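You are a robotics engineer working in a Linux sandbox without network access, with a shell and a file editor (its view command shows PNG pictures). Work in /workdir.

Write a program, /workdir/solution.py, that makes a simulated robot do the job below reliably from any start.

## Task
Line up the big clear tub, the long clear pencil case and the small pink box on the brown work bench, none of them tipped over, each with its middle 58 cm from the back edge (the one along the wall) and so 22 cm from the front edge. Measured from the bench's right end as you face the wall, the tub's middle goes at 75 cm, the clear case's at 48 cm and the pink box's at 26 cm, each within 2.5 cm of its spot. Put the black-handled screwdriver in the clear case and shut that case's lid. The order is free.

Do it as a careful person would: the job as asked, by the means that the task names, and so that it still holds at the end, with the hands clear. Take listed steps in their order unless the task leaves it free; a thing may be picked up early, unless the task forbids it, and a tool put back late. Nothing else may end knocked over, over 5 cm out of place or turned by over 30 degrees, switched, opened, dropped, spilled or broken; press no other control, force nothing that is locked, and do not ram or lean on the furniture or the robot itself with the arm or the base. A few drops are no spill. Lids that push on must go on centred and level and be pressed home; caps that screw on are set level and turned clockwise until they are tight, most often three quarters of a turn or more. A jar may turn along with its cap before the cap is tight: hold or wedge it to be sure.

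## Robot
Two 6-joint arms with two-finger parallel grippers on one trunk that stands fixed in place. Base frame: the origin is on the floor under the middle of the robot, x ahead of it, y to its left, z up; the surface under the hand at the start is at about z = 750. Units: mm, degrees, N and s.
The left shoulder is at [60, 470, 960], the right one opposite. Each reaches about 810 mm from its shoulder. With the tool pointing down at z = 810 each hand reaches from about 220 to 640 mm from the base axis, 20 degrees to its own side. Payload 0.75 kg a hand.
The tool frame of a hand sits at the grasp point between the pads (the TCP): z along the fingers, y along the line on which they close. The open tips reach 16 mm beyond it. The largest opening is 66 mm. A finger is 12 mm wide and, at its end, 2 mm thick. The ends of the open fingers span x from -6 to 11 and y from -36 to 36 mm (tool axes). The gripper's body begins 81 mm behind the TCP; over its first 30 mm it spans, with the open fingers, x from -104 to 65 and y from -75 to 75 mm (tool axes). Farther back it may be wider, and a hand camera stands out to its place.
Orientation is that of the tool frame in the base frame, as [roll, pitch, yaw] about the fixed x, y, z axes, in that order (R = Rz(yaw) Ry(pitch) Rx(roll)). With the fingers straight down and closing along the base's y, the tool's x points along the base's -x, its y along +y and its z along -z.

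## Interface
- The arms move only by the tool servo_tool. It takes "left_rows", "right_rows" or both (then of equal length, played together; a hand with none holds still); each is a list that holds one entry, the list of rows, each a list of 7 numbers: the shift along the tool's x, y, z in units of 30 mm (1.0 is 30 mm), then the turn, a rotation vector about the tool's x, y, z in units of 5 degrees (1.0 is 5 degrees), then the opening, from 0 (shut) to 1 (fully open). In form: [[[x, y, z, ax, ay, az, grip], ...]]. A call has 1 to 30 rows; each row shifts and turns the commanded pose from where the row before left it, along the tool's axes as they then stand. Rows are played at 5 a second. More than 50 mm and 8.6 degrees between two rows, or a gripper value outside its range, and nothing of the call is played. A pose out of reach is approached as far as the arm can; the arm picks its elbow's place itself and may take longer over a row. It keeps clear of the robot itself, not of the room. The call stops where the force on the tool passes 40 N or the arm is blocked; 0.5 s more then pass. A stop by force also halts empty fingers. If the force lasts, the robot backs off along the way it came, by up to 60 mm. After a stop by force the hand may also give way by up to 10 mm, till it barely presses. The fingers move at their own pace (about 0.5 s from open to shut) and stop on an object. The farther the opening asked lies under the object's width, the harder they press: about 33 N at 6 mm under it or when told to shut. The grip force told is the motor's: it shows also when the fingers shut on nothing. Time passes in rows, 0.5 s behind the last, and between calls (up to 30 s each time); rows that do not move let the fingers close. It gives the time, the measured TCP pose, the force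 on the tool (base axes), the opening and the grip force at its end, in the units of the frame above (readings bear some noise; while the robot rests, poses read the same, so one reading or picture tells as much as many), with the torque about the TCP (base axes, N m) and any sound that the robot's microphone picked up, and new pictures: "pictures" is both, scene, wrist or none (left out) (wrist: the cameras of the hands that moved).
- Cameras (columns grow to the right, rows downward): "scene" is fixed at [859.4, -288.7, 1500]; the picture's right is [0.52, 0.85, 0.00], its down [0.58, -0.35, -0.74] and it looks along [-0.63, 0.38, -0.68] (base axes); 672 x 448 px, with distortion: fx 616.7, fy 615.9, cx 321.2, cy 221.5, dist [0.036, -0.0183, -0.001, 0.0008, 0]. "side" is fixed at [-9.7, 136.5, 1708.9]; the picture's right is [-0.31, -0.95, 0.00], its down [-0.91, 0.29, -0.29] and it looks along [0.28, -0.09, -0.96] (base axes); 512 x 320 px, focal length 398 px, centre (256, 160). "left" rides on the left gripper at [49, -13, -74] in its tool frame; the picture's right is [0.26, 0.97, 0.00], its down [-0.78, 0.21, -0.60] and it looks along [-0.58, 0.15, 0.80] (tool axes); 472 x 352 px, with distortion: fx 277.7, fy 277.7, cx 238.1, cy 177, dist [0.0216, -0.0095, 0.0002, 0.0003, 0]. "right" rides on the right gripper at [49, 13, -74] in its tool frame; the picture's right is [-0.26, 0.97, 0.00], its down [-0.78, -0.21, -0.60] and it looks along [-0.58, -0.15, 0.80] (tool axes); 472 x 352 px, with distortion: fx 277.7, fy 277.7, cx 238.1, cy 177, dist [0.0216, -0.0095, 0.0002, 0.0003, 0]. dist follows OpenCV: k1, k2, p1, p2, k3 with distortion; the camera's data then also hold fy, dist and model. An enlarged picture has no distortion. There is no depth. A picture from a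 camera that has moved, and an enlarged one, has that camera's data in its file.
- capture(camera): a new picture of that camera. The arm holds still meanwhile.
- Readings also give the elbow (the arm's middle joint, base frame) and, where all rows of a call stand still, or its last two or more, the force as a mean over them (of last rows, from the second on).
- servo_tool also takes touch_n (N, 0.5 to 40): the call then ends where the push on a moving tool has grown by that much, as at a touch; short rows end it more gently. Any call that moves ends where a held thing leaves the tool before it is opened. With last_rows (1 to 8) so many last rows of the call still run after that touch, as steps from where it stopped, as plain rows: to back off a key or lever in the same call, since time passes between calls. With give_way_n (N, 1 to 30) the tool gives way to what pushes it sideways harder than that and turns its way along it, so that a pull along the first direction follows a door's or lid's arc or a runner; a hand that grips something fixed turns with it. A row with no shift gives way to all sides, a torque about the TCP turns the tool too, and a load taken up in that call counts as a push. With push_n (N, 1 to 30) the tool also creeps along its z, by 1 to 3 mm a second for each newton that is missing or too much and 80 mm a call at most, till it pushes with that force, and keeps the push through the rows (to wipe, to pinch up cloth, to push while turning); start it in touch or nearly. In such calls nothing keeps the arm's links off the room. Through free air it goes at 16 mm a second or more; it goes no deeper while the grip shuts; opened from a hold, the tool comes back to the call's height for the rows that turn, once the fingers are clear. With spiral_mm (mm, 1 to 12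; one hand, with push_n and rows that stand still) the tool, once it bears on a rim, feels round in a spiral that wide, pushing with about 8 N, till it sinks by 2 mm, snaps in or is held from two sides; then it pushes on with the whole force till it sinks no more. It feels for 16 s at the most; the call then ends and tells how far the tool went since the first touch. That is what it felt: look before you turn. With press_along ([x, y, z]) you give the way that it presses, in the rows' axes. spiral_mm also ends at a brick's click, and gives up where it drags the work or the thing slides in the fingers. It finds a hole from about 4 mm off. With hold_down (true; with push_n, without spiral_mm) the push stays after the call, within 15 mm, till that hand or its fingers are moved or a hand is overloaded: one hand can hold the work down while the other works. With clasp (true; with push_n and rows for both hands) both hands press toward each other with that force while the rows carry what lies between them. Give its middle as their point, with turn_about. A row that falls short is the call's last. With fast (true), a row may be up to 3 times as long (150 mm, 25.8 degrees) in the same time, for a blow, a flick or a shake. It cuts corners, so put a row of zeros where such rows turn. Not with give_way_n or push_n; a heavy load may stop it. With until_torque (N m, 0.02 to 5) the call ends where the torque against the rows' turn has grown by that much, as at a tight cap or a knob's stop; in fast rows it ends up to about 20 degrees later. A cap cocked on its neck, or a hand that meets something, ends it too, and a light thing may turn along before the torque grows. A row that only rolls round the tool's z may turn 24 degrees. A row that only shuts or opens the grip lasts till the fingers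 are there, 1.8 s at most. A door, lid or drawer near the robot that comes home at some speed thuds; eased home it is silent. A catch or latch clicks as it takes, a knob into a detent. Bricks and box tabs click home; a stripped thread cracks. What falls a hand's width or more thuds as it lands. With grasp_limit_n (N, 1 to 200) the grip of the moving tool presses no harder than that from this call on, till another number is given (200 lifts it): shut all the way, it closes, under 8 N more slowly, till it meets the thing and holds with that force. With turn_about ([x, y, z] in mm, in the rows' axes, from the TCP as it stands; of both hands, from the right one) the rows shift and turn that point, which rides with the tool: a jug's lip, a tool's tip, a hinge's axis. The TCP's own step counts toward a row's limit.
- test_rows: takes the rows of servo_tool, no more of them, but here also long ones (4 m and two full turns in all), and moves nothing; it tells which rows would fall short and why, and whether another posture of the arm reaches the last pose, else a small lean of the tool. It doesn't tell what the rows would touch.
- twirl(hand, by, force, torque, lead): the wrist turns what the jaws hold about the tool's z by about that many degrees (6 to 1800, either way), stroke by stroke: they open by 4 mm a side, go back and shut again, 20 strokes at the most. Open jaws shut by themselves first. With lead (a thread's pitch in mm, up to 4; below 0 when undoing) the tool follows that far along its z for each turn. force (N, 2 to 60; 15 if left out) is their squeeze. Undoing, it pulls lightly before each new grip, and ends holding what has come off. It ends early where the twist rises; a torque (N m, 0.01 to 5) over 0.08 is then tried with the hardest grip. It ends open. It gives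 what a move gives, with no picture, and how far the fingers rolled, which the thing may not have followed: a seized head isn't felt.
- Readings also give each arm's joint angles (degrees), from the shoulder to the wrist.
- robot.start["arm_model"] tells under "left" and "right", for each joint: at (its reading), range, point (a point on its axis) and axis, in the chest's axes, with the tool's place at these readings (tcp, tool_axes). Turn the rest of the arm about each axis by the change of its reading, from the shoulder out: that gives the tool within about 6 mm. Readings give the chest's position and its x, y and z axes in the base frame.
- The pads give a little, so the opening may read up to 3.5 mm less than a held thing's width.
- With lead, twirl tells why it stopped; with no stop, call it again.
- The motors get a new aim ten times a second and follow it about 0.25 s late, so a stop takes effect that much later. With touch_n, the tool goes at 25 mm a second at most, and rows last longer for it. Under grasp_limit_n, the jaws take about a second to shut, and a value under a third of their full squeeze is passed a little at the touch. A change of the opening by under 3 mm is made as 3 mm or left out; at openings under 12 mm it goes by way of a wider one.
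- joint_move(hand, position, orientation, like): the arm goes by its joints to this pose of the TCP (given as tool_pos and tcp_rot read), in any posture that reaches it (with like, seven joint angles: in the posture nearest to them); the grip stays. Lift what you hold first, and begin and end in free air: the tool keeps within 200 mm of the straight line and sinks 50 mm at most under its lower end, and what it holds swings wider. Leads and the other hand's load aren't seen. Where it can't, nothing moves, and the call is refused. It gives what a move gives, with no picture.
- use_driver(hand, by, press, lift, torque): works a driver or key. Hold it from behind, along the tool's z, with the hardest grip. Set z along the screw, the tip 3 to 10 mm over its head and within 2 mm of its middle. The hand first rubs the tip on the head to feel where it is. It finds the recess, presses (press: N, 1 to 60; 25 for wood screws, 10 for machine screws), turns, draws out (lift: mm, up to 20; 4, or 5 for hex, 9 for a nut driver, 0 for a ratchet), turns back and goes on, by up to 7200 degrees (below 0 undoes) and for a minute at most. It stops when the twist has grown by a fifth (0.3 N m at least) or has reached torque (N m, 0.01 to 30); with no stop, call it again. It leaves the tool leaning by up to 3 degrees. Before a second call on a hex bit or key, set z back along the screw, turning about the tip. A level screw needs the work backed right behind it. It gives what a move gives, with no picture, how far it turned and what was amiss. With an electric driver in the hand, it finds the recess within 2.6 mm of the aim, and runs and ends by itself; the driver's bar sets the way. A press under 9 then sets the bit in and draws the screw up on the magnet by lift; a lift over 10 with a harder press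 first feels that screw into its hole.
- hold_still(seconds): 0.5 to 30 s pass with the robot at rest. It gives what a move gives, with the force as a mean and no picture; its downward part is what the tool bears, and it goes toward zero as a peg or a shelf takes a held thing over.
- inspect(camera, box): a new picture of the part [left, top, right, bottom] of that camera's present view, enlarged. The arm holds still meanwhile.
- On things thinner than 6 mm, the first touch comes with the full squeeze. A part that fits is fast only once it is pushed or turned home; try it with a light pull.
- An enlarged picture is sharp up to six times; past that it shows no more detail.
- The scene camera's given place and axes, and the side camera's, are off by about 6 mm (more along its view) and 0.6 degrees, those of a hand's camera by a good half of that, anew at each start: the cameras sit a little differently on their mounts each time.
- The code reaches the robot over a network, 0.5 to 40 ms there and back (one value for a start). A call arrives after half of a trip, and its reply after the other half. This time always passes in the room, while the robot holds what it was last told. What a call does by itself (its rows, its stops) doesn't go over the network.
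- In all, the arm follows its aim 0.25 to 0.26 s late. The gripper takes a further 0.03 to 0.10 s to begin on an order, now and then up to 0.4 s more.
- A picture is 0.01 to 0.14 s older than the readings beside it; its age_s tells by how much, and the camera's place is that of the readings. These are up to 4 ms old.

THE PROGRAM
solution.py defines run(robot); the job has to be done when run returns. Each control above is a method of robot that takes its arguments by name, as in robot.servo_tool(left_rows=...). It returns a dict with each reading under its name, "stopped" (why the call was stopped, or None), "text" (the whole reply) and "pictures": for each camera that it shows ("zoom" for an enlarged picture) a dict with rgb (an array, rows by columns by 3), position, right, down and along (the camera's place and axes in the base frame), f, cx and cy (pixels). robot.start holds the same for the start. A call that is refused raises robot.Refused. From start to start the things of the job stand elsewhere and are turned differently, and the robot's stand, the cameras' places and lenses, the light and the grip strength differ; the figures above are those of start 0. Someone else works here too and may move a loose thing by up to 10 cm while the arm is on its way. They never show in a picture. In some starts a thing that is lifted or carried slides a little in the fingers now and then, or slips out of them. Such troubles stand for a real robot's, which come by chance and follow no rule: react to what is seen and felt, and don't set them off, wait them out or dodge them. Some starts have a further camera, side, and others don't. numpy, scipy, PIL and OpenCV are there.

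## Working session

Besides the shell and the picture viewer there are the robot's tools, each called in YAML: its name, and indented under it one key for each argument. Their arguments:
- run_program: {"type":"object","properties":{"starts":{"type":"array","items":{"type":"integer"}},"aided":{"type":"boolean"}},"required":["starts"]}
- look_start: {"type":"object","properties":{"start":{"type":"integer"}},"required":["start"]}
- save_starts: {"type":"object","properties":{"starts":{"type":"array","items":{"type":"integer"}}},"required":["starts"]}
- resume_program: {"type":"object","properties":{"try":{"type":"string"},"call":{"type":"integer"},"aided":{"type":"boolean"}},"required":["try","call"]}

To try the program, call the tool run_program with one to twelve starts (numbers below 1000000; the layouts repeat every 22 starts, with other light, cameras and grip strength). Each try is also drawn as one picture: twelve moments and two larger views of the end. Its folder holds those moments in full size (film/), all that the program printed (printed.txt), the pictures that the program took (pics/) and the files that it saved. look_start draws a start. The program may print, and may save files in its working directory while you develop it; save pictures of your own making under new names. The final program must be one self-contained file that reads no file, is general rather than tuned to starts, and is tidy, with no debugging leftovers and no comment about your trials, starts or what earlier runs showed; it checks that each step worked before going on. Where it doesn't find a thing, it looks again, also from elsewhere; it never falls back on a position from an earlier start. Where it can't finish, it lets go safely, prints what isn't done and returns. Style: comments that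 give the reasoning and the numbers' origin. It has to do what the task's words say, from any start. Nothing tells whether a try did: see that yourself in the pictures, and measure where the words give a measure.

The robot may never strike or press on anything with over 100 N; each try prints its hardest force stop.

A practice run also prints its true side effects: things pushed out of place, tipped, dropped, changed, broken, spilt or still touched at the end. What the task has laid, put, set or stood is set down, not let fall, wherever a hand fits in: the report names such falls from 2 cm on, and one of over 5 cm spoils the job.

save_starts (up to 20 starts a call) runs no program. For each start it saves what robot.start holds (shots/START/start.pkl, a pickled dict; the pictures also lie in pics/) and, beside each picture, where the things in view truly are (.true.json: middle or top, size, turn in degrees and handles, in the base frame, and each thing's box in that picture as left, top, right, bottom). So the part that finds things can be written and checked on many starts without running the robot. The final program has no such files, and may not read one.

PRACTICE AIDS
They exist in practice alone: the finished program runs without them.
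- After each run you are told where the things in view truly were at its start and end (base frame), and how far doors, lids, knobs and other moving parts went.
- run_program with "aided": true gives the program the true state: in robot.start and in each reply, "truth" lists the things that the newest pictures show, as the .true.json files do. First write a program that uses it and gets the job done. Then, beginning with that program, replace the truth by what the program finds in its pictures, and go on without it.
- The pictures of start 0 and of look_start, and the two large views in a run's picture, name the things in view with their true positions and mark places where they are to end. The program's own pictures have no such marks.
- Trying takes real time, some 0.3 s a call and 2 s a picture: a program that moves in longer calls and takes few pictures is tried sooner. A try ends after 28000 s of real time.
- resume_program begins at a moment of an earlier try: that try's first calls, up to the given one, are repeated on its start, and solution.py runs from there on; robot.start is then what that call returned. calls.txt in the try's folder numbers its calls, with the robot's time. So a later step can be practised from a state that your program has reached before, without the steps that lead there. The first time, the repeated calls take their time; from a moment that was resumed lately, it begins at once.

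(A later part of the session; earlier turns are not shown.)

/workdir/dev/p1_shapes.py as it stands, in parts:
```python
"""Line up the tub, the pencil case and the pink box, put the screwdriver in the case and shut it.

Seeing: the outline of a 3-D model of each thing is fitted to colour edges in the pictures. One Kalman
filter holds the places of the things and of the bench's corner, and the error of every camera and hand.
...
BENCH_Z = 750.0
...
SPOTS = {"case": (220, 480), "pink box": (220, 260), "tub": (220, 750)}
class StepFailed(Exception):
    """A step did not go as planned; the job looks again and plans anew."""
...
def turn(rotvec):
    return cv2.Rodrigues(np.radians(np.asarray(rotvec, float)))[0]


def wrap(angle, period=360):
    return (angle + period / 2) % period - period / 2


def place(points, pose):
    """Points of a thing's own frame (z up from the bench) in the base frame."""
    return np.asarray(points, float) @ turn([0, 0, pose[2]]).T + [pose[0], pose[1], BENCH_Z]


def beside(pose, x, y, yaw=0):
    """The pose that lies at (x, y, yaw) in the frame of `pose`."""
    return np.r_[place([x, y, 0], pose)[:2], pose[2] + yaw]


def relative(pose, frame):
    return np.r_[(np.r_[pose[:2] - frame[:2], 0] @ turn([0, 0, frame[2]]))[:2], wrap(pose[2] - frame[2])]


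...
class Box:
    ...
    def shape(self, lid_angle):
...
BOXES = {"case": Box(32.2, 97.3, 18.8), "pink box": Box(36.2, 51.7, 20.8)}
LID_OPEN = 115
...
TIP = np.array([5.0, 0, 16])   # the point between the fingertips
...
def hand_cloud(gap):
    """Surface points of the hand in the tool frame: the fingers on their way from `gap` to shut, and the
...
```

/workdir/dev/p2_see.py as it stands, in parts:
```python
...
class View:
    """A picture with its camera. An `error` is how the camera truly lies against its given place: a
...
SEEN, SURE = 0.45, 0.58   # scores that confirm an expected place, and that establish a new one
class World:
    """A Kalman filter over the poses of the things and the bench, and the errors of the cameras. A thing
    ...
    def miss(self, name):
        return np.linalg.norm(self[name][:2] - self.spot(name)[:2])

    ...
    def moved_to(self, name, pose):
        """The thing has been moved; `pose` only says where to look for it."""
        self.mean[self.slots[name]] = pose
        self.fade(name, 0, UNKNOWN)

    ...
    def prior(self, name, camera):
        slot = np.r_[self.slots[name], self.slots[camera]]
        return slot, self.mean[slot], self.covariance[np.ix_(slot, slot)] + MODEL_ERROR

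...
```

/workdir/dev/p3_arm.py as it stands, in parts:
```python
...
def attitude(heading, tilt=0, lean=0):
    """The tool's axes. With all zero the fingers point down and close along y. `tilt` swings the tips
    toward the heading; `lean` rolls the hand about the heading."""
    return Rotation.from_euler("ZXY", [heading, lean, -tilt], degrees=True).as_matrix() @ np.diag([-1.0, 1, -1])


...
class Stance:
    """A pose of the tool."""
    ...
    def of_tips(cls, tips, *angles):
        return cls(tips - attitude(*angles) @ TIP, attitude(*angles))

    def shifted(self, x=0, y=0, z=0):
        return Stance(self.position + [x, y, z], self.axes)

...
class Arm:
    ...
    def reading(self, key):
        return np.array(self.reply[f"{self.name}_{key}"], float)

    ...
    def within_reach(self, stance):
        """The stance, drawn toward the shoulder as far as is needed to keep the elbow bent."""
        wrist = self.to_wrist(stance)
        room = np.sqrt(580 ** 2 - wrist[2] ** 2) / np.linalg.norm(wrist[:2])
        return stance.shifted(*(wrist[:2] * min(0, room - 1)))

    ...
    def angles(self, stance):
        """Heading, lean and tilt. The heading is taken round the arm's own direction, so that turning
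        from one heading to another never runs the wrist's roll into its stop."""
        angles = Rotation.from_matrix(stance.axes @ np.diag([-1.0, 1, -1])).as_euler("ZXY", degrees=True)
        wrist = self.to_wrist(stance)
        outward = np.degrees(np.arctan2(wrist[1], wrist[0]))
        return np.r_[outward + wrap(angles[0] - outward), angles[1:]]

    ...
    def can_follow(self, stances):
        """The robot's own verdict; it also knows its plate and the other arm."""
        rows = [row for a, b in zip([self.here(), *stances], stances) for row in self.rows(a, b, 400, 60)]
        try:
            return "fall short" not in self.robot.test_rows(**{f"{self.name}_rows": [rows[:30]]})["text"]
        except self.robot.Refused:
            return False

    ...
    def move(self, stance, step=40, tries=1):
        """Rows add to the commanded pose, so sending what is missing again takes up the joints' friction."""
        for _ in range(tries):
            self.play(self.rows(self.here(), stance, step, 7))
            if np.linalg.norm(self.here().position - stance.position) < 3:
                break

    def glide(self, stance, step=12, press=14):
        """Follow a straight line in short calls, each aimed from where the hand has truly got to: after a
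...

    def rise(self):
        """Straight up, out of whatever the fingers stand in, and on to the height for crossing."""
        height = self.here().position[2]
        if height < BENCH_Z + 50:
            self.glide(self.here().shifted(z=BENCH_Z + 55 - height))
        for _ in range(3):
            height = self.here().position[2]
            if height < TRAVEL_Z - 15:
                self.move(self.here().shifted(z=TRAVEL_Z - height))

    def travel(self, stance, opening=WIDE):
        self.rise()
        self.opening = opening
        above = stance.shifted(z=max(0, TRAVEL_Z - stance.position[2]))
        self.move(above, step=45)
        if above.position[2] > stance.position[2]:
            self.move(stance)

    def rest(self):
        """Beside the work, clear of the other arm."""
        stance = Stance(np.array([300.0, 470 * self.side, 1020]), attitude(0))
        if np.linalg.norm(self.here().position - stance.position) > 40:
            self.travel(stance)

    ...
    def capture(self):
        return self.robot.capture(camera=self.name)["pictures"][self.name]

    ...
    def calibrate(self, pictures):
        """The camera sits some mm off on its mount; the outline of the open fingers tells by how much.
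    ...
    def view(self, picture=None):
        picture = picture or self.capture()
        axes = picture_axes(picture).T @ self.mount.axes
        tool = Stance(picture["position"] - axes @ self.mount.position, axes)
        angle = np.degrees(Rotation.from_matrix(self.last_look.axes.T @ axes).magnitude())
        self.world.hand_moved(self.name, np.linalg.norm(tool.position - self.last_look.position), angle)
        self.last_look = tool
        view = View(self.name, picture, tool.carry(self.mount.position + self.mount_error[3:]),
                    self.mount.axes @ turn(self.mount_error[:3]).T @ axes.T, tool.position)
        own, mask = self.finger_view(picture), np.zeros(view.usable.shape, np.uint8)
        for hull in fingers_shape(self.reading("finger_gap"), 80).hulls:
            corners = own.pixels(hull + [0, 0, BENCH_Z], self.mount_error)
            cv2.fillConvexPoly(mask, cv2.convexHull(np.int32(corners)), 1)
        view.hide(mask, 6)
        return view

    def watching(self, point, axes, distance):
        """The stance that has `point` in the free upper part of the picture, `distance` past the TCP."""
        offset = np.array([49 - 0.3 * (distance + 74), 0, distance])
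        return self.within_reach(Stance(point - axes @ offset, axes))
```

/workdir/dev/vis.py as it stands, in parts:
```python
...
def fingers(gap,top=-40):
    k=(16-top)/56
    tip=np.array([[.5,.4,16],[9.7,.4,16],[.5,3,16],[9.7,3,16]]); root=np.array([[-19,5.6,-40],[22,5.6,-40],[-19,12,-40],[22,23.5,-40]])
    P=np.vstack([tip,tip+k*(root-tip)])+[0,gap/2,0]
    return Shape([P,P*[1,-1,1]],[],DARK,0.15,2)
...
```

```bash
cd /workdir; cat > dev/p4_job.py <<'E'

# ---------------------------------------------------------------- grips and their planning

@dataclass
class Grip:
    arm: Arm
    tips: np.ndarray   # where the fingertips go, in the thing's frame
    heading: float     # in the thing's frame
    tilt: float
    lean: float
    opening: float
    cost: float = 0

    def stance(self, pose, lean=0):
        return Stance.of_tips(place(self.tips, pose), pose[2] + self.heading, self.tilt, self.lean + lean)


@dataclass
class Target:
    frame: str         # "bench" or "case": the target follows what is learnt about that thing
    offset: tuple
    cost: float = 0


def tip_height(clearance, tilt):
    """A tilted fingertip, 12 mm wide, dips one corner."""
    return clearance + 6 * np.sin(np.radians(tilt))


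def end_wall_grips(arm, box, tilts):
    """The 66 mm opening cannot span a box, so the fingers pinch a wall, 3 mm over its 2 mm floor. The
    narrow opening is for a neighbour that stands close."""
    for end, tilt, (opening, cost) in product((1, -1), tilts, ((36, 0), (24, 0.6))):
        tips = np.array([-tilt / 6, end * (box.half_y - 1), tip_height(5, tilt)])
        yield Grip(arm, tips, 0, tilt, 0, opening, cost + tilt / 100)


def grips_for(name, arm):
    if name in BOXES:
        box = BOXES[name]
        yield from end_wall_grips(arm, box, (0, 12, 24))
        for tilt in (0, 12, 24):   # the front wall, beside the catch in its middle
            tips = np.array([1 - box.half_x, 30 * arm.side, tip_height(5, tilt)])
            yield Grip(arm, tips, -90 * arm.side, tilt, 0, 32, 0.5 + tilt / 100)
    elif name == "tub":            # 27 mm down a wall, leaning with its slant of 11 degrees
        for wall, way, tilt in product(range(0, 360, 90), (1, -1), (0, 12, 24)):
            yield Grip(arm, turn([0, 0, wall]) @ [105.5, 0, 76], wall + 90 * way, tilt, 11 * way, 44, tilt / 100)
    else:                          # the handle, near the centre of mass and with the tips below its axis
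        for heading, tilt, (opening, cost) in product((0, 180), (0, 10, 20, 27), ((44, 0), (32, 0.6))):
            yield Grip(arm, np.array([-20, 0, tip_height(2, tilt)]), heading, tilt, 0, opening, cost + tilt / 100)


def clearance(points, obstacles):
    return min(40, obstacles.query(points, distance_upper_bound=40)[0].min())


def burden(arm, stance, hand, obstacles):
    """The cost of a stance; infinite if it is out of reach or if the hand would touch something."""
    strain = arm.strain(stance)
    room = clearance(stance.carry(hand), obstacles) if strain < 1 else 0
    return 2 * strain ** 2 + 2 * (max(0, 20 - room) / 16) ** 2 if room > 4 else np.inf


# ---------------------------------------------------------------- the job

GOOD_ENOUGH = 10   # of the task's 25 mm; the rest is for the error of the measurement
OPENINGS = (24, 32, 36, 44)
HANDS = {opening: hand_cloud(opening) for opening in (0, *OPENINGS)}


class Job:
    def __init__(self, robot):
        self.robot, self.world = robot, World()
        self.left, self.right = self.arms = [Arm(robot, self.world, name) for name in ("left", "right")]
        self.lid = LID_OPEN
        self.doubtful = set()   # things that have not been seen by a hand since they may have moved

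    # -- looking

    def alone(self, arm):
        for other in self.arms:
            if other is not arm:
                other.rest()

    def glance(self, names):
        """The fixed cameras. They may be hidden by an arm or dazzled, so nothing rests on them alone."""
        for camera in ("scene", "side"):
            if camera in self.robot.start["pictures"]:
                view = View(camera, self.robot.capture(camera=camera)["pictures"][camera])
                for name in names:
                    self.world.sight(view, name)
                self.world.sight_bench(view)

    def survey(self):
        """Calibrate the hands' cameras, measure the bench and find the things."""
        world, tipped_back = self.world, attitude(0, -25)   # the cameras look 35 degrees ahead of the fingers
        self.left.rest()
        pictures = {arm.name: [self.robot.start["pictures"][arm.name]] for arm in self.arms}
        for arm, y in ((self.left, 200), (self.right, -300)):
            for x in (380, 440):
                arm.travel(Stance(np.array([x, y, 1000.0]), attitude(0)))
                pictures[arm.name].append(arm.capture())
            arm.calibrate(pictures[arm.name])
            arm.rest()
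        for x, y in ((320, -390), (320, -270), (400, -470), (250, -560)):
            self.right.travel(Stance(np.array([x, y, 1060.0]), tipped_back))
            if world.sight_bench(self.right.view()):
                break
        else:
            raise StepFailed("the bench's front right corner was not found")
        # A second look from lower down shows how much of the first was the hand's tilt.
        self.right.travel(Stance(place([60, 40, 150], world["bench"]), tipped_back))
        world.sight_bench(self.right.view())
        self.right.rest()
        self.glance(world.shapes)
        for height in (270, 150):
            self.left.travel(self.left.within_reach(Stance(place([70, 700, height], world["bench"]), attitude(0, -18))))
            world.sight_bench(self.left.view())
        self.doubtful = set(world.shapes)

    def vantages(self, name):
        """Stances to look for a thing from: over its last place from several sides, then all over the bench."""
        world = self.world

        def over(point, distance, headings):
            choices = [(arm, arm.watching(point, attitude(heading * arm.side, tilt), distance), tilt)
                       for arm, heading, tilt in product(self.arms, headings, (-10, 0, 10, 20))]
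            # Judged by how far reach has drawn the hand off its aim, and by the posture.
            return min(choices, key=lambda c: c[0].strain(c[1]) + abs(c[2]) / 100
                       + np.linalg.norm(np.cross(point - c[1].position, c[1].axes[:, 2])) / 60)[:2]

        if name in world.found:
            middle = place([0, 0, 70 if name == "tub" else 15], world[name])
            for distance, headings in ((210 if name == "tub" else 170, (0, -25)), (260, (-50,)), (230, (20,))):
                yield over(middle, distance, headings)
            world.found.discard(name)
        for x, y in product((130, 330), (250, 500, 750, 950, 50)):
            yield over(place([x, y, 0], world["bench"]), 290, (0, -25))

    def find(self, name):
        for arm, stance in self.vantages(name):
            self.alone(arm)
            arm.travel(stance)
            if self.see(arm, name):
                return
        raise StepFailed(f"the {name} was not found")

    def see(self, arm, name):
        view = arm.view()
        if name == "case" and self.lid != LID_OPEN:
            self.read_lid(view)
        if not self.world.sight(view, name):
            return False
        self.doubtful.discard(name)
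        return True

    def set_lid(self, angle):
        self.lid, self.world.shapes["case"] = angle, BOXES["case"].shape(angle)

    def read_lid(self, view):
        """Once the lid has been pushed, its angle is the one whose model fits best."""
        pose, scores = self.world["case"], {}
        for angle in (0, 20, 40, 60, 80, 100, LID_OPEN):
            fit = self.world.best_fit(view, "case", BOXES["case"].shape(angle), pose[:2] - 40, pose[:2] + 40,
                                      pose[2] + np.array([-12, -6, 0, 6, 12]))
            scores[angle] = fit.score if fit else 0
        if max(scores.values()) > SEEN:
            self.set_lid(max(scores, key=scores.get))

    def stowed(self):
        """Whether both ends of the screwdriver lie inside the case's walls."""
        ends = [relative(beside(self.world["screwdriver"], x, 0), self.world["case"])[:2] for x in (-67, 67)]
        return bool(np.all(np.abs(ends) < [BOXES["case"].half_x, BOXES["case"].half_y]))

    # -- planning

    def obstacles(self, *ignored):
        return cKDTree(np.vstack([self.world.cloud(name) for name in self.world.shapes if name not in ignored]))

    def pose_of(self, target):
        return beside(self.world[target.frame], *target.offset)

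    def release_stance(self, grip, target):
        """Into the case the hand leans 8 degrees away from the lid, and stops 3 mm higher for the floor."""
        if target.frame == "bench":
            return grip.stance(self.pose_of(target))
        lean = -8 * np.sin(np.radians(target.offset[2] + grip.heading))
        return grip.stance(self.pose_of(target), lean).shifted(z=3)

    def free_places(self, name, x, y, yaws):
        """Targets on the bench, nearest to (x, y) first, that are clear of the other things and their spots."""
        world = self.world
        inside = ["screwdriver"] * (name == "case" and self.stowed())
        others = self.obstacles(name, *inside)
        spots = cKDTree(np.vstack([world.cloud(n, world.spot(n)) for n in SPOTS if n != name]))
        shifts = sorted(product(np.arange(-120, 21, 20), np.arange(-120, 121, 20)), key=lambda s: np.hypot(*s))
        targets = []
        for (dx, dy), yaw in product(shifts, yaws):
            target = Target("bench", (x + dx, y + dy, yaw), 3 * bool(dx or dy) + np.hypot(dx, dy) / 40)
            cloud = world.cloud(name, self.pose_of(target))[::3]
            if x + dx > 70 and clearance(cloud, others) > 8 and (target.cost == 0 or clearance(cloud, spots) > 12):
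                targets.append(target)
            if len(targets) == 6:
                break
        return targets

    def plan(self, name, targets):
        """The cheapest grip and target that the arm can do and that have a clear way between them."""
        pose, obstacles, options = self.world[name], self.obstacles(name), []
        for grip in (grip for arm in self.arms for grip in grips_for(name, arm)):
            pick = grip.cost + burden(grip.arm, grip.stance(pose), HANDS[grip.opening], obstacles)
            for target in targets if pick < np.inf else []:
                cost = pick + target.cost + burden(grip.arm, self.release_stance(grip, target), HANDS[24], obstacles)
                cost += abs(self.swing(grip, target, pose)) / 150
                if name == "tub":   # pulled by its leading wall, it does not swing round in the fingers
                    wall, way = grip.stance(pose).position[:2] - pose[:2], self.pose_of(target)[:2] - pose[:2]
                    cost -= 0.7 * wall @ way / (np.linalg.norm(wall) * np.linalg.norm(way) + 1)
                options.append((cost, grip, target))
        for cost, grip, target in sorted(options, key=lambda option: option[0])[:20]:
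            if cost == np.inf:
                break
            self.alone(grip.arm)
            pick, release = grip.stance(pose), self.release_stance(grip, target)
            if grip.arm.can_follow([pick.shifted(z=110), pick, release]) and self.route(name, grip, target):
                return grip, target
        return None

    def swing(self, grip, target, pose):
        """The turn from `pose` to the target, the way round that the wrist allows."""
        return grip.arm.angles(self.release_stance(grip, target))[0] - grip.arm.angles(grip.stance(pose))[0]

    def route(self, name, grip, target):
        """A low way to the target, direct or by one waypoint, as (lift, poses). Low, because what slips
        from the fingers then has nowhere to fall: just off the bench, or just over a 20 mm wall."""
        world, arm, start = self.world, grip.arm, self.world[name]
        end = np.r_[self.pose_of(target)[:2], start[2] + self.swing(grip, target, start)]
        obstacles = self.obstacles(name, *["screwdriver"] * (name == "case" and self.stowed()))
        hand = grip.stance(np.zeros(3)).carry(HANDS[0][::5]) - [0, 0, BENCH_Z]
        load = np.vstack([world.shapes[name].cloud[::3], hand])
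        middle = (start + end) / 2
        detours = [np.r_[middle[:2] + shift, yaw] for shift in product(range(-120, 121, 30), repeat=2)
                   for yaw in (start[2], middle[2], end[2])]
        detours = [via for via in detours if relative(via, world["bench"])[0] > 70 and arm.strain(grip.stance(via)) < 1]
        detours.sort(key=lambda via: np.linalg.norm(via - start) + np.linalg.norm(via - end))

        def room(pose, lift):
            return clearance(place(load + [0, 0, lift], pose), obstacles)

        for lift, margin in ((34, 12), (34, 7)) if name == "screwdriver" else ((10, 12), (10, 7), (28, 7)):
            needed = min(margin, room(start, lift) - 2, room(end, lift) - 2)   # its ends may be tighter
            for poses in [[start, end]] + [[start, via, end] for via in detours]:
                if all(room(pose, lift) > needed for a, b in zip(poses, poses[1:])
                       for pose in np.linspace(b, a, int(np.abs(b - a).max() / 8) + 2)):
                    return lift, poses[1:]
        return None

    # -- handling

    def approach(self, name, grip):
        """Come down to a thing in three looks. The closer the look, the less the hand's error matters;
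        and if the thing is no longer where the grip was planned for, the plan is void."""
        world, arm, planned = self.world, grip.arm, self.world[name]
        middle = place([0, 0, grip.tips[2]], planned)
        stance = grip.stance(planned)
        arm.travel(arm.watching((middle + stance.position) / 2, stance.axes, 190 if name == "tub" else 150))
        seen = self.see(arm, name)
        for height in (75, 45):
            change = relative(world[name], planned)
            if not seen or np.linalg.norm(change[:2]) > 25 or abs(change[2]) > 12:
                self.doubtful.add(name)
                raise StepFailed(f"the {name} is not where it was")
            arm.move(grip.stance(world[name]).shifted(z=height), step=25, tries=2)
            before = world[name]
            seen = self.see(arm, name) and np.linalg.norm((world[name] - before)[:2]) < 15
        if not seen:
            self.doubtful.add(name)
            raise StepFailed(f"the {name} is not where it was")

    def take(self, name, grip):
        arm = grip.arm
        self.approach(name, grip)
        stance = grip.stance(self.world[name])
        self.doubtful.add(name)
        arm.opening = grip.opening
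        arm.move(stance.shifted(z=32), step=15, tries=3)
        arm.glide(stance)
        if arm.here().position[2] > stance.position[2] + 9:
            raise StepFailed(f"the fingers came down on something at the {name}")
        arm.grip(0)
        self.check_hold(name, arm)

    def check_hold(self, name, arm):
        """Empty fingers read 0; a wall is 2 mm thick (7 at the tub's rim) and the handle 17."""
        low, high = (10, 23) if name == "screwdriver" else (0.8, 12)
        if not low < arm.reading("finger_gap") < high:
            raise StepFailed(f"the {name} is not in the fingers")

    def carry(self, name, targets):
        """Take a thing to the best of the targets. False, with nothing touched, if there is no way."""
        plan = self.plan(name, targets)
        if plan is None:
            return False
        (grip, target), world = plan, self.world
        arm = grip.arm
        cargo = relative(world["screwdriver"], world["case"]) if name == "case" and self.stowed() else None
        self.take(name, grip)
        route = self.route(name, grip, target)
        if route is None:
            raise StepFailed(f"the way for the {name} is blocked")
        lift, poses = route
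        release = self.release_stance(grip, target)
        try:
            arm.glide(grip.stance(world[name]).shifted(z=lift), step=10)
            for stance in [grip.stance(pose) for pose in poses[:-1]] + [release.shifted(z=-3 * (target.frame == "case"))]:
                self.check_hold(name, arm)
                arm.sweep(stance.shifted(z=lift))
            self.check_hold(name, arm)
            arm.glide(release, step=10)
        finally:
            # Wherever the hand has got to is the best place to look for the thing.
            here = arm.here()
            yaw = arm.angles(here)[0] - grip.heading
            world.moved_to(name, beside(np.r_[here.carry(TIP)[:2], yaw], *-grip.tips[:2]))
            if cargo is not None:
                world.moved_to("screwdriver", beside(world["case"], *cargo))
                self.doubtful.add("screwdriver")
        arm.grip(28 if name == "screwdriver" else 24)
        arm.rise()
        if target.frame == "case":
            self.doubtful.add("case")
        return True

    def to_spot(self, name):
        if name == "case" and self.lid < 60:
            return self.drag_case()
        yaw = self.world[name][2] - self.world["bench"][2]
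        return self.carry(name, self.free_places(name, *SPOTS[name], [yaw - wrap(yaw, self.world.shapes[name].period)]))

    def stow_screwdriver(self):
        """Along the middle of the case. If no hand can do that from where the screwdriver lies, it is first
        laid down square in front of the robot, where both can."""
        inside = [Target("case", (1, y, yaw), abs(y) / 30) for y in (0, -10, 10) for yaw in (90, -90)]
        between_arms = relative(np.array([300.0, 60, 0]), self.world["bench"])
        return (self.carry("screwdriver", inside)
                or self.carry("screwdriver", self.free_places("screwdriver", max(between_arms[0], 90), between_arms[1], (90, -90))))

    # -- the lid

    def lid_stance(self, arm, x, z, y, tilt):
        """The shut fingertips at (x, z) from the hinge, the hand turned and tilted toward its shoulder."""
        box, pose = BOXES["case"], self.world["case"]
        return Stance.of_tips(place([box.half_x + x, y, box.height + z], pose), pose[2] - 15 * arm.side, tilt)

    def shut_lid(self):
        world, obstacles, options = self.world, self.obstacles("case"), []
        # The holder is tilted toward the robot, so that the lid can come well over before it meets its fingers.
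        for (holder, pusher), tilt in product((self.arms, self.arms[::-1]), (18, 26)):
            for grip in end_wall_grips(holder, BOXES["case"], (24,)):
                if grip.tips[1] * holder.side > 0:
                    cost = grip.cost + burden(holder, grip.stance(world["case"]), HANDS[grip.opening], obstacles)
                    cost += burden(pusher, self.lid_stance(pusher, 58, 42, 70 * pusher.side, tilt), HANDS[0], obstacles)
                    options.append((cost + tilt / 100 + 0.5 * (pusher is self.left), grip, pusher, tilt))
        cost, grip, pusher, tilt = min(options, key=lambda option: option[0])
        if cost == np.inf:
            return False
        holder = grip.arm

        def at(x, z, y=70 * pusher.side):
            return self.lid_stance(pusher, x, z, y, tilt)

        self.doubtful.add("case")
        if self.lid > 60:
            self.alone(holder)
            self.take("case", grip)
        else:
            self.alone(pusher)
        pusher.travel(pusher.watching(place([0, 60 * pusher.side, 15], world["case"]), at(0, 0).axes, 135))
        if not self.see(pusher, "case"):
            raise StepFailed("the case is not where it was")
        self.doubtful.add("case")
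        pusher.opening = 0
        if self.lid > 60:
            # The open lid's edge is 34 mm behind the hinge and 60 over it. Pushed at 42 mm, it goes to 55 degrees.
            pusher.move(at(58, 100), tries=2)
            pusher.glide(at(58, 42), step=20)
            self.set_lid(60)
            pusher.glide(at(-4, 42), step=16)
            holder.grip(22)
            holder.glide(holder.here().shifted(*turn([0, 0, world["case"][2]]) @ [-5, 0, 26]), step=9)
            holder.glide(holder.here().shifted(*turn([0, 0, world["case"][2]]) @ [-15, 30 * holder.side, 20]), step=20)
            holder.rest()
        else:
            pusher.move(at(-15, 90), tries=2)
        # From here on the push is mostly downward, which also holds the case on the bench.
        pusher.glide(at(-24, 24), step=9)
        pusher.glide(at(-36, 3), step=9, press=12)
        self.set_lid(0)
        pusher.rise()
        return True

    def drag_case(self):
        """A shut case has no wall to pinch; it is drawn along under the fingertips, which grip its lid
        better than it grips the bench."""
        world = self.world
        here, spot = world["case"], np.r_[world.spot("case")[:2], world["case"][2]]
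        grips = [Grip(arm, np.array([-4, 0, 23.0]), -25 * arm.side, tilt, 0, 0) for arm in self.arms for tilt in (10, 20, 30)]
        obstacles = self.obstacles("case", "screwdriver")
        grip = min(grips, key=lambda g: g.tilt / 100 + sum(burden(g.arm, g.stance(p), HANDS[0], obstacles) for p in (here, spot)))
        arm = grip.arm
        self.alone(arm)
        self.approach("case", grip)
        self.doubtful.add("case")
        arm.grip(0)
        arm.glide(grip.stance(world["case"]), step=9, press=12)
        arm.move(arm.here().shifted(*(world.spot("case") - world["case"])[:2]), step=8)
        world.moved_to("case", spot)
        arm.rise()
        return True

    # -- the whole

    def missing(self):
        """The steps still to do, in the order that suits best: the case is moved while it is open, and
        its ends are held for the lid before its neighbours close in."""
        world, steps = self.world, []
        off = {name: world.miss(name) > GOOD_ENOUGH for name in SPOTS}
        if off["case"]:
            steps.append(("the case is not on its spot", lambda: self.to_spot("case")))
        if self.lid > 60 and not self.stowed():
            steps.append(("the screwdriver is not in the case", self.stow_screwdriver))
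        elif self.lid > 0 and not (off["case"] and self.lid > 60):
            steps.append(("the case is not shut", self.shut_lid))
        for name in ("pink box", "tub"):
            if off[name]:
                steps.append((f"the {name} is not on its spot", lambda name=name: self.to_spot(name)))
        return steps

    def let_go(self):
        """Open only a little, so that a finger inside a box pushes nothing, and leave upward."""
        for arm in self.arms:
            try:
                if arm.opening == 0 and arm.reading("finger_gap") > 0.8:
                    arm.grip(arm.reading("finger_gap") + 16)
                arm.rise()
            except (StepFailed, self.robot.Refused) as trouble:
                print(trouble)

    def work(self):
        self.survey()
        checked = False
        for _ in range(30):
            try:
                for name in self.world.shapes:
                    if name in self.doubtful and (name != "screwdriver" or self.lid > 60):
                        self.find(name)
                steps = self.missing()
                if steps:
                    checked = False
                    if not any(step() for _, step in steps):
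                        return
                elif checked:
                    return
                else:
                    for arm in self.arms:
                        arm.rest()
                    self.glance(SPOTS)
                    checked = True
            except (StepFailed, self.robot.Refused) as trouble:
                print("Trying again:", trouble)
                self.let_go()


def run(robot):
    job = Job(robot)
    job.work()
    for arm in job.arms:
        arm.rest()
    for what, _ in job.missing():
        print("Not done:", what)
E
python - <<'E'
s=open('/workdir/dev/p3_arm.py').read()
s=s.replace('''    def rise(self):''','''    def sweep(self, stance):
        """A level move with something in the fingers, in legs short enough to keep its height."""
        start = self.here()
        first, last = self.angles(start), self.angles(stance)
        legs = int(max(np.linalg.norm(stance.position - start.position) / 35, abs(last[0] - first[0]) / 20)) + 1
        for k in np.linspace(0, 1, legs + 1)[1:]:
            heading, lean, back = first + k * (last - first)
            position = start.position + k * (stance.position - start.position)
            self.move(Stance(np.r_[position[:2], stance.position[2]], attitude(heading, -back, lean)), step=12)
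        self.move(stance, step=12)

    def rise(self):''')
open('/workdir/dev/p3_arm.py','w').write(s)
E
cat > dev/build.sh <<'E'
cd /workdir/dev; cat p1_shapes.py p2_see.py p3_arm.py p4_job.py > sol.py
E
cat > dev/hook.py <<'E'
# development wrapper: logs; the truth is only printed, never handed to the program
import sys,time,pickle,traceback,numpy as np
sys.path.insert(0,'/workdir/dev')
import sol
NM={'case':'clear pencil case','pink box':'pink box','tub':'storage tub','screwdriver':'screwdriver'}
class Proxy:
    def __init__(s,r,hide=()):
        s.r=r; s.Refused=r.Refused; s.T={}; s.fresh=set(); s.n=0; s.t=0; s.start=dict(r.start); s.upd(r.start)
        s.start['pictures']={k:v for k,v in r.start['pictures'].items() if k not in hide}
    def upd(s,r):
        if r.get('truth'): s.fresh={t['name'] for t in r['truth']}
        for t in r.get('truth',[]): s.T[t['name']+('_top' if 'top' in t else '')]=t
        s.t=r.get('t',s.t)
        x=r.get('text','')
        for l in x.split('\n'):
            if 'heard' in l or ('short' in l and 'left_tool_pos' in r): print(f'      [{s.n}]',l[:150])
        return r
    def __getattr__(s,k):
        def f(**kw):
            s.n+=1; return s.upd(getattr(s.r,k)(**kw))
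        return f
    def pose(s,n):
        if n=='bench':
            if 'work bench_top' not in s.T: return None
            b=s.T['work bench_top']['top']; return np.array([b[0]-400,b[1]-660,0])
        if NM[n] not in s.T: return None
        t=s.T[NM[n]]; return np.array([*t['centre'][:2],t['yaw']+(90 if n in sol.BOXES else 0)])
def I(a): return np.round(a).astype(int).tolist()
def install(P,LOG):
    W=sol.World; last={}
    bf=W.best_fit
    def best_fit(s,view,name,shape,*a):
        f=bf(s,view,name,shape,*a); last['f']=f; return f
    W.best_fit=best_fit
    ab=W.absorb
    def absorb(s,name,cam,fit): last['f']=fit; ab(s,name,cam,fit)
    W.absorb=absorb
    vi=sol.View.__init__
    def init(s,camera,picture,*a,**k): vi(s,camera,picture,*a,**k); s.picture=picture
    sol.View.__init__=init
    def note(s,view,name,ok,t0,pr):
        f=last.pop('f',None); t=P.pose(name); d=None if t is None else s[name]-t
        if d is not None: d[2]=sol.wrap(d[2],90 if name=='tub' else 360)
        print(f"    {P.n} {view.camera[:5]} {name[:6]} {'ok' if ok else 'NO'}",f and f'{f.score:.2f} v{f.visible:.2f}','' if d is None else f'd{I(d)}','' if t is None or name=='bench' or NM[name] in P.fresh else 'stale',f'{time.time()-t0:.0f}s' if time.time()-t0>4 else '')
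        LOG.append(dict(n=P.n,name=name,ok=ok,camera=view.camera,picture=view.picture,eye=view.eye,axes=view.axes,pivot=view.pivot,usable=np.packbits(view.usable),truth=t,fresh=name=='bench' or NM[name] in P.fresh,
                        lid=P.T.get('clear pencil case lid',{}).get('now'),state=f and f.state,score=f and f.score,prior=pr))
    si=W.sight
    def sight(s,view,name,*a,**k):
        t0=time.time(); pr=(s.prior(name,view.camera)[1:],name in s.found); ok=si(s,view,name,*a,**k); note(s,view,name,ok,t0,pr); return ok
    W.sight=sight
    sb=W.sight_bench
    def sight_bench(s,view):
        t0=time.time(); pr=(s.prior('bench',view.camera)[1:],'bench' in s.found); ok=sb(s,view); note(s,view,'bench',ok,t0,pr); return ok
    W.sight_bench=sight_bench
    def trace(cls,k,fmt):
        g=getattr(cls,k)
        def f(s,*a,**kw):
            t0=time.time(); r=g(s,*a,**kw); print(f'{P.n} t={P.t:.0f} {k}',fmt(s,a,r),f'{time.time()-t0:.0f}s' if k=='plan' else ''); sys.stdout.flush(); return r
        setattr(cls,k,f)
    G=lambda g:f'{g.arm.name} tips{I(g.tips)} h{g.heading} t{g.tilt} o{g.opening}'
    trace(sol.Job,'plan',lambda s,a,r:(a[0],r and (G(r[0]),r[1].frame,I(r[1].offset))))
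    trace(sol.Job,'take',lambda s,a,r:(a[0],G(a[1]),'gap',float(a[1].arm.reading('finger_gap')),'off',I(a[1].arm.here().position-a[1].stance(s.world[a[0]]).position),'Fz',I(a[1].arm.reading('contact_force')[2])))
    trace(sol.Job,'read_lid',lambda s,a,r:(s.lid,P.T.get('clear pencil case lid',{}).get('now')))
    trace(sol.Job,'shut_lid',lambda s,a,r:r); trace(sol.Job,'drag_case',lambda s,a,r:r)
    trace(sol.Arm,'calibrate',lambda s,a,r:s.mount_error.round(1))
def main(robot,hide=(),body=None):
    out=sys.stdout; sys.stdout=open('out.txt','w'); P=Proxy(robot,hide); LOG=[]; install(P,LOG); t0=time.time()
    try: (body or sol.run)(P)
    except Exception: traceback.print_exc(file=sys.stdout); print('CRASH',file=out)
    print('real',round(time.time()-t0),'calls',P.n); sys.stdout.flush()
    pickle.dump(LOG,open('log.pkl','wb')); sys.stdout=out
E
sh dev/build.sh; cat > solution.py <<'E'
import sys; sys.path.insert(0,'/workdir/dev')
import hook
def run(robot): hook.main(robot)
E
cd dev; python - <<'E'
import time; t=time.time()
import sol, pickle, numpy as np
print(time.time()-t,{k:len(v) for k,v in sol.HANDS.items()},{k:len(v.cloud) for k,v in sol.World().shapes.items()})
L=pickle.load(open('../runs/008_start7/log.pkl','rb'))
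class R: start=pickle.load(open('../shots/7/start.pkl','rb'))
j=sol.Job(R); w=j.world
j.right.calibrate([e['pic'] for e in L if e['cam']=='right'][:3]); print(j.right.mount_error.round(1))
e=[e for e in L if e['tag']=='bench1'][0]; t=time.time(); print(w.sight_bench(j.right.view(e['pic'])),w['bench'],e['T']['work bench_top'],time.time()-t)
for e in L:
    if e['tag']=='park':
        v=sol.View(e['cam'],e['pic'])
        for n in w.shapes: t=time.time(); print(n,w.sight(v,n),w[n].round(),round(time.time()-t,1))
        print(w.sight_bench(v),w['bench'])
E
```

```text
0.3510720729827881 {0: 1216, 24: 1216, 32: 1216, 36: 1216, 44: 1216} {'case': 1522, 'pink box': 1102, 'tub': 1570, 'screwdriver': 232}
[-0.1 -0.  -0.  -3.5 -2.   4. ]
True [ 218.67510158 -443.90428545   -2.22652271] {'name': 'work bench', 'top': [630.0, 210.0, 750.0], 'size': [1300.0, 780.0], 'yaw': -90.0} 0.14850115776062012
case True [341. -20.  -1.] 2.7
pink box True [ 345. -313.   -1.] 2.9
tub True [573. 336.  -1.] 0.5
screwdriver False [0. 0. 0.] 1.7Traceback (most recent call last):
  File "<stdin>", line 13, in <module>
  File "/workdir/dev/sol.py", line 476, in sight_bench
    fit = align(view, bench_shape(front, end), mean, mean, covariance, (16, 12, 8, 6, 4, 3, 3))
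                      ~~~~~~~~~~~^^^^^^^^^^^^
  File "/workdir/dev/sol.py", line 154, in bench_shape
    lines = [[[0, 830, 0], [0, 10, 0]]] * front + [[[10, 0, 0], [780, 0, 0]]] * end
            ~~~~~~~~~~~~~~~~~~~~~~~~~~~~^~~~~~~
TypeError: can't multiply sequence by non-int of type 'numpy.bool'
```

```bash
cd /workdir && ls && wc -l dev/p*.py dev/hook.py && cat dev/build.sh && cat dev/p1_shapes.py
```

```text
dev
pics
runs
shots
solution.py
start0
  180 dev/p1_shapes.py
  307 dev/p2_see.py
  216 dev/p3_arm.py
  479 dev/p4_job.py
   71 dev/hook.py
 1253 total
cd /workdir/dev; cat p1_shapes.py p2_see.py p3_arm.py p4_job.py > sol.py
"""Line up the tub, the pencil case and the pink box, put the screwdriver in the case and shut it.

Seeing: the outline of a 3-D model of each thing is fitted to colour edges in the pictures. One Kalman
filter holds the places of the things and of the bench's corner, and the error of every camera and hand.
Handling: open boxes are pinched by a wall and carried just above the bench. The hinge is stiffer than the
case's hold on the bench, so one hand holds the case while the other pushes the lid over.
Control: look, do the first step that is still missing, look again; a failed step is simply missing still.

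Units are mm and degrees. A pose on the bench is (x, y, yaw) in the base frame.
"""
from dataclasses import dataclass
from itertools import product

import cv2
import numpy as np
from scipy.linalg import block_diag
from scipy.spatial import cKDTree
from scipy.spatial.transform import Rotation

BENCH_Z = 750.0
# The middles' spots from the task, as (from the front edge, from the right end).
SPOTS = {"case": (220, 480), "pink box": (220, 260), "tub": (220, 750)}


class StepFailed(Exception):
    """A step did not go as planned; the job looks again and plans anew."""


# ---------------------------------------------------------------- geometry

def turn(rotvec):
    return cv2.Rodrigues(np.radians(np.asarray(rotvec, float)))[0]


def wrap(angle, period=360):
    return (angle + period / 2) % period - period / 2


def place(points, pose):
    """Points of a thing's own frame (z up from the bench) in the base frame."""
    return np.asarray(points, float) @ turn([0, 0, pose[2]]).T + [pose[0], pose[1], BENCH_Z]


def beside(pose, x, y, yaw=0):
    """The pose that lies at (x, y, yaw) in the frame of `pose`."""
    return np.r_[place([x, y, 0], pose)[:2], pose[2] + yaw]


def relative(pose, frame):
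    return np.r_[(np.r_[pose[:2] - frame[:2], 0] @ turn([0, 0, frame[2]]))[:2], wrap(pose[2] - frame[2])]


def along(corners, step, closed=True):
    """Evenly spaced points on a polygon, and their tangents."""
    corners = np.asarray(corners, float)
    if closed:
        corners = np.vstack([corners, corners[:1]])
    sides = np.diff(corners, axis=0)
    lengths = np.linalg.norm(sides, axis=1)
    run = np.r_[0, np.cumsum(lengths)]
    at = np.arange(step / 2, run[-1], step)
    i = np.searchsorted(run, at) - 1
    tangents = sides[i] / lengths[i, None]
    return corners[i] + tangents * (at - run[i])[:, None], tangents


def skin(ring, other, step=5):
    """Points on the surface stretched between two polygons."""
    layers = int(np.linalg.norm(ring - other, axis=1).max() / step) + 2
    return np.vstack([along(ring + k * (other - ring), step)[0] for k in np.linspace(0, 1, layers)])


def rounded_rectangle(half_x, half_y, radius, z):
    angles = np.radians(np.arange(4)[:, None] * 90 + np.linspace(0, 90, 4)).ravel()
    x = np.repeat([1, -1, -1, 1], 4) * (half_x - radius) + radius * np.cos(angles)
    y = np.repeat([1, 1, -1, -1], 4) * (half_y - radius) + radius * np.sin(angles)
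    return np.c_[x, y, np.full(16, z)]


def squircle(half, z):
    angles = np.radians(np.arange(0, 360, 7.5))
    x, y = np.cos(angles), np.sin(angles)
    radii = half / (np.abs(x) ** 3.25 + np.abs(y) ** 3.25) ** (1 / 3.25)
    return np.c_[radii * x, radii * y, np.full(len(angles), z)]


# ---------------------------------------------------------------- models (sizes measured on the things)

# Weights on log(red, green, blue) that make a thing brighter than what surrounds it. Ratios of channels
# ignore shadows and colour cast; wood is poor in blue, while plastic, steel and the floor are not.
PALE, DARK, WOOD = (-0.7, 0, 1), (-1, 0, 0.6), (1, 0, -1)


@dataclass
class Shape:
    hulls: list                # convex parts, whose joint silhouette shows as a step in the tint
    tint: tuple
    contrast: float            # the step in the tint that counts as half an edge
    spacing: float             # of the outline's sample points
    cloud: np.ndarray = None   # surface points, for clearances
    edges: tuple = ()          # (points, tangents) of further steps, the bright side on their left
    ridges: tuple = ()         # (points, tangents) of thin bright lines
    period: float = 360        # the turn after which it looks the same
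    yaw_step: float = 6        # of the search; moves the outline's far end by about 5 mm a half step


@dataclass
class Box:
    """A shallow box with a hinged lid. Its long side runs along y; the hinge is on the +x side."""
    half_x: float
    half_y: float
    height: float

    def shape(self, lid_angle):
        def ring(z):
            return rounded_rectangle(self.half_x, self.half_y, 6.5, z)

        hinge = np.array([self.half_x + 0.5, 0, self.height])
        foot, rim = ring(0.7), ring(self.height)
        lid_rim, lid_top, lid_spine = [(points - hinge) @ turn([0, lid_angle, 0]).T + hinge for points in
                                       (rim, ring(self.height + 7), ring(self.height + 7) * [0, 1, 1])]
        cloud = np.vstack([skin(foot, rim), skin(lid_rim, lid_top), skin(lid_top, lid_spine)])
        if lid_angle == 0:
            return Shape([np.vstack([foot, lid_top])], PALE, 0.08, 5, cloud)
        # The rim shows as a light line, except along the hinge.
        points, tangents = along(rounded_rectangle(self.half_x - 0.8, self.half_y - 0.8, 5.7, self.height), 5)
        free = points[:, 0] < self.half_x - 3
        return Shape([np.vstack([foot, rim]), np.vstack([lid_rim, lid_top])], PALE, 0.08, 5, cloud,
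                     ridges=[(points[free], tangents[free])])


BOXES = {"case": Box(32.2, 97.3, 18.8), "pink box": Box(36.2, 51.7, 20.8)}
LID_OPEN = 115


def tub_shape():
    top, skirt, wall, foot = squircle(111.3, 103), squircle(111.3, 95.3), squircle(108, 95.3), squircle(90.3, 4)
    return Shape([np.vstack([top, skirt]), np.vstack([wall, foot])], PALE, 0.05, 8, skin(top, foot, 7),
                 period=90, yaw_step=15)


def screwdriver_shape():
    """134 mm long, its tip toward +x."""
    angles = np.radians(np.arange(0, 360, 30))
    rings = [np.c_[np.full(12, x), radius * np.cos(angles), 8 + radius * np.sin(angles)]
             for x, radius in ((-67, 5), (-62, 8.3), (-35, 9), (4, 7.8), (10, 3))]
    shaft = along([[13, 0, 8], [67, 0, 8]], 3, closed=False)
    cloud = np.vstack([skin(a, b) for a, b in zip(rings, rings[1:])] + [shaft[0]])
    return Shape([np.vstack(rings)], DARK, 0.2, 3, cloud, ridges=[shaft], yaw_step=8)


def bench_shape(front=True, end=True):
    """The brown top's front edge and right end, in a frame at their corner."""
    lines = [[[0, 830, 0], [0, 10, 0]]] * front + [[[10, 0, 0], [780, 0, 0]]] * end
    return Shape([], WOOD, 0.15, 8, edges=[along(line, 8, closed=False) for line in lines], yaw_step=3)


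# A finger is a wedge. Its cross-sections at the tip and 56 mm behind, in the tool frame, fingers shut:
FINGER_TIP = np.array([[0.5, 0.4, 16], [9.7, 0.4, 16], [9.7, 3, 16], [0.5, 3, 16]])
FINGER_ROOT = np.array([[-19, 5.6, -40], [22, 5.6, -40], [22, 23.5, -40], [-19, 12, -40]])
TIP = np.array([5.0, 0, 16])   # the point between the fingertips


def finger_rings(gap, length):
    rings = np.array([FINGER_TIP, FINGER_TIP + length / 56 * (FINGER_ROOT - FINGER_TIP)]) + [0, gap / 2, 0]
    return rings, rings * [1, -1, 1]


def fingers_shape(gap, length):
    return Shape([np.vstack(rings) for rings in finger_rings(gap, length)], DARK, 0.15, 2)


def hand_cloud(gap):
    """Surface points of the hand in the tool frame: the fingers on their way from `gap` to shut, and the
    body, a cross of the fingers' rail and the camera brackets whose spans the robot's description gives."""
    fingers = [skin(*rings, 6) for opening in (gap, 0) for rings in finger_rings(opening, 70)]
    body = [[x, y, z] for x, y, z in product(np.linspace(-104, 65, 18), np.linspace(-75, 75, 16), (-81, -96, -111))
            if abs(x) < 28 or abs(y) < 28]
    return np.vstack(fingers + [body])
```

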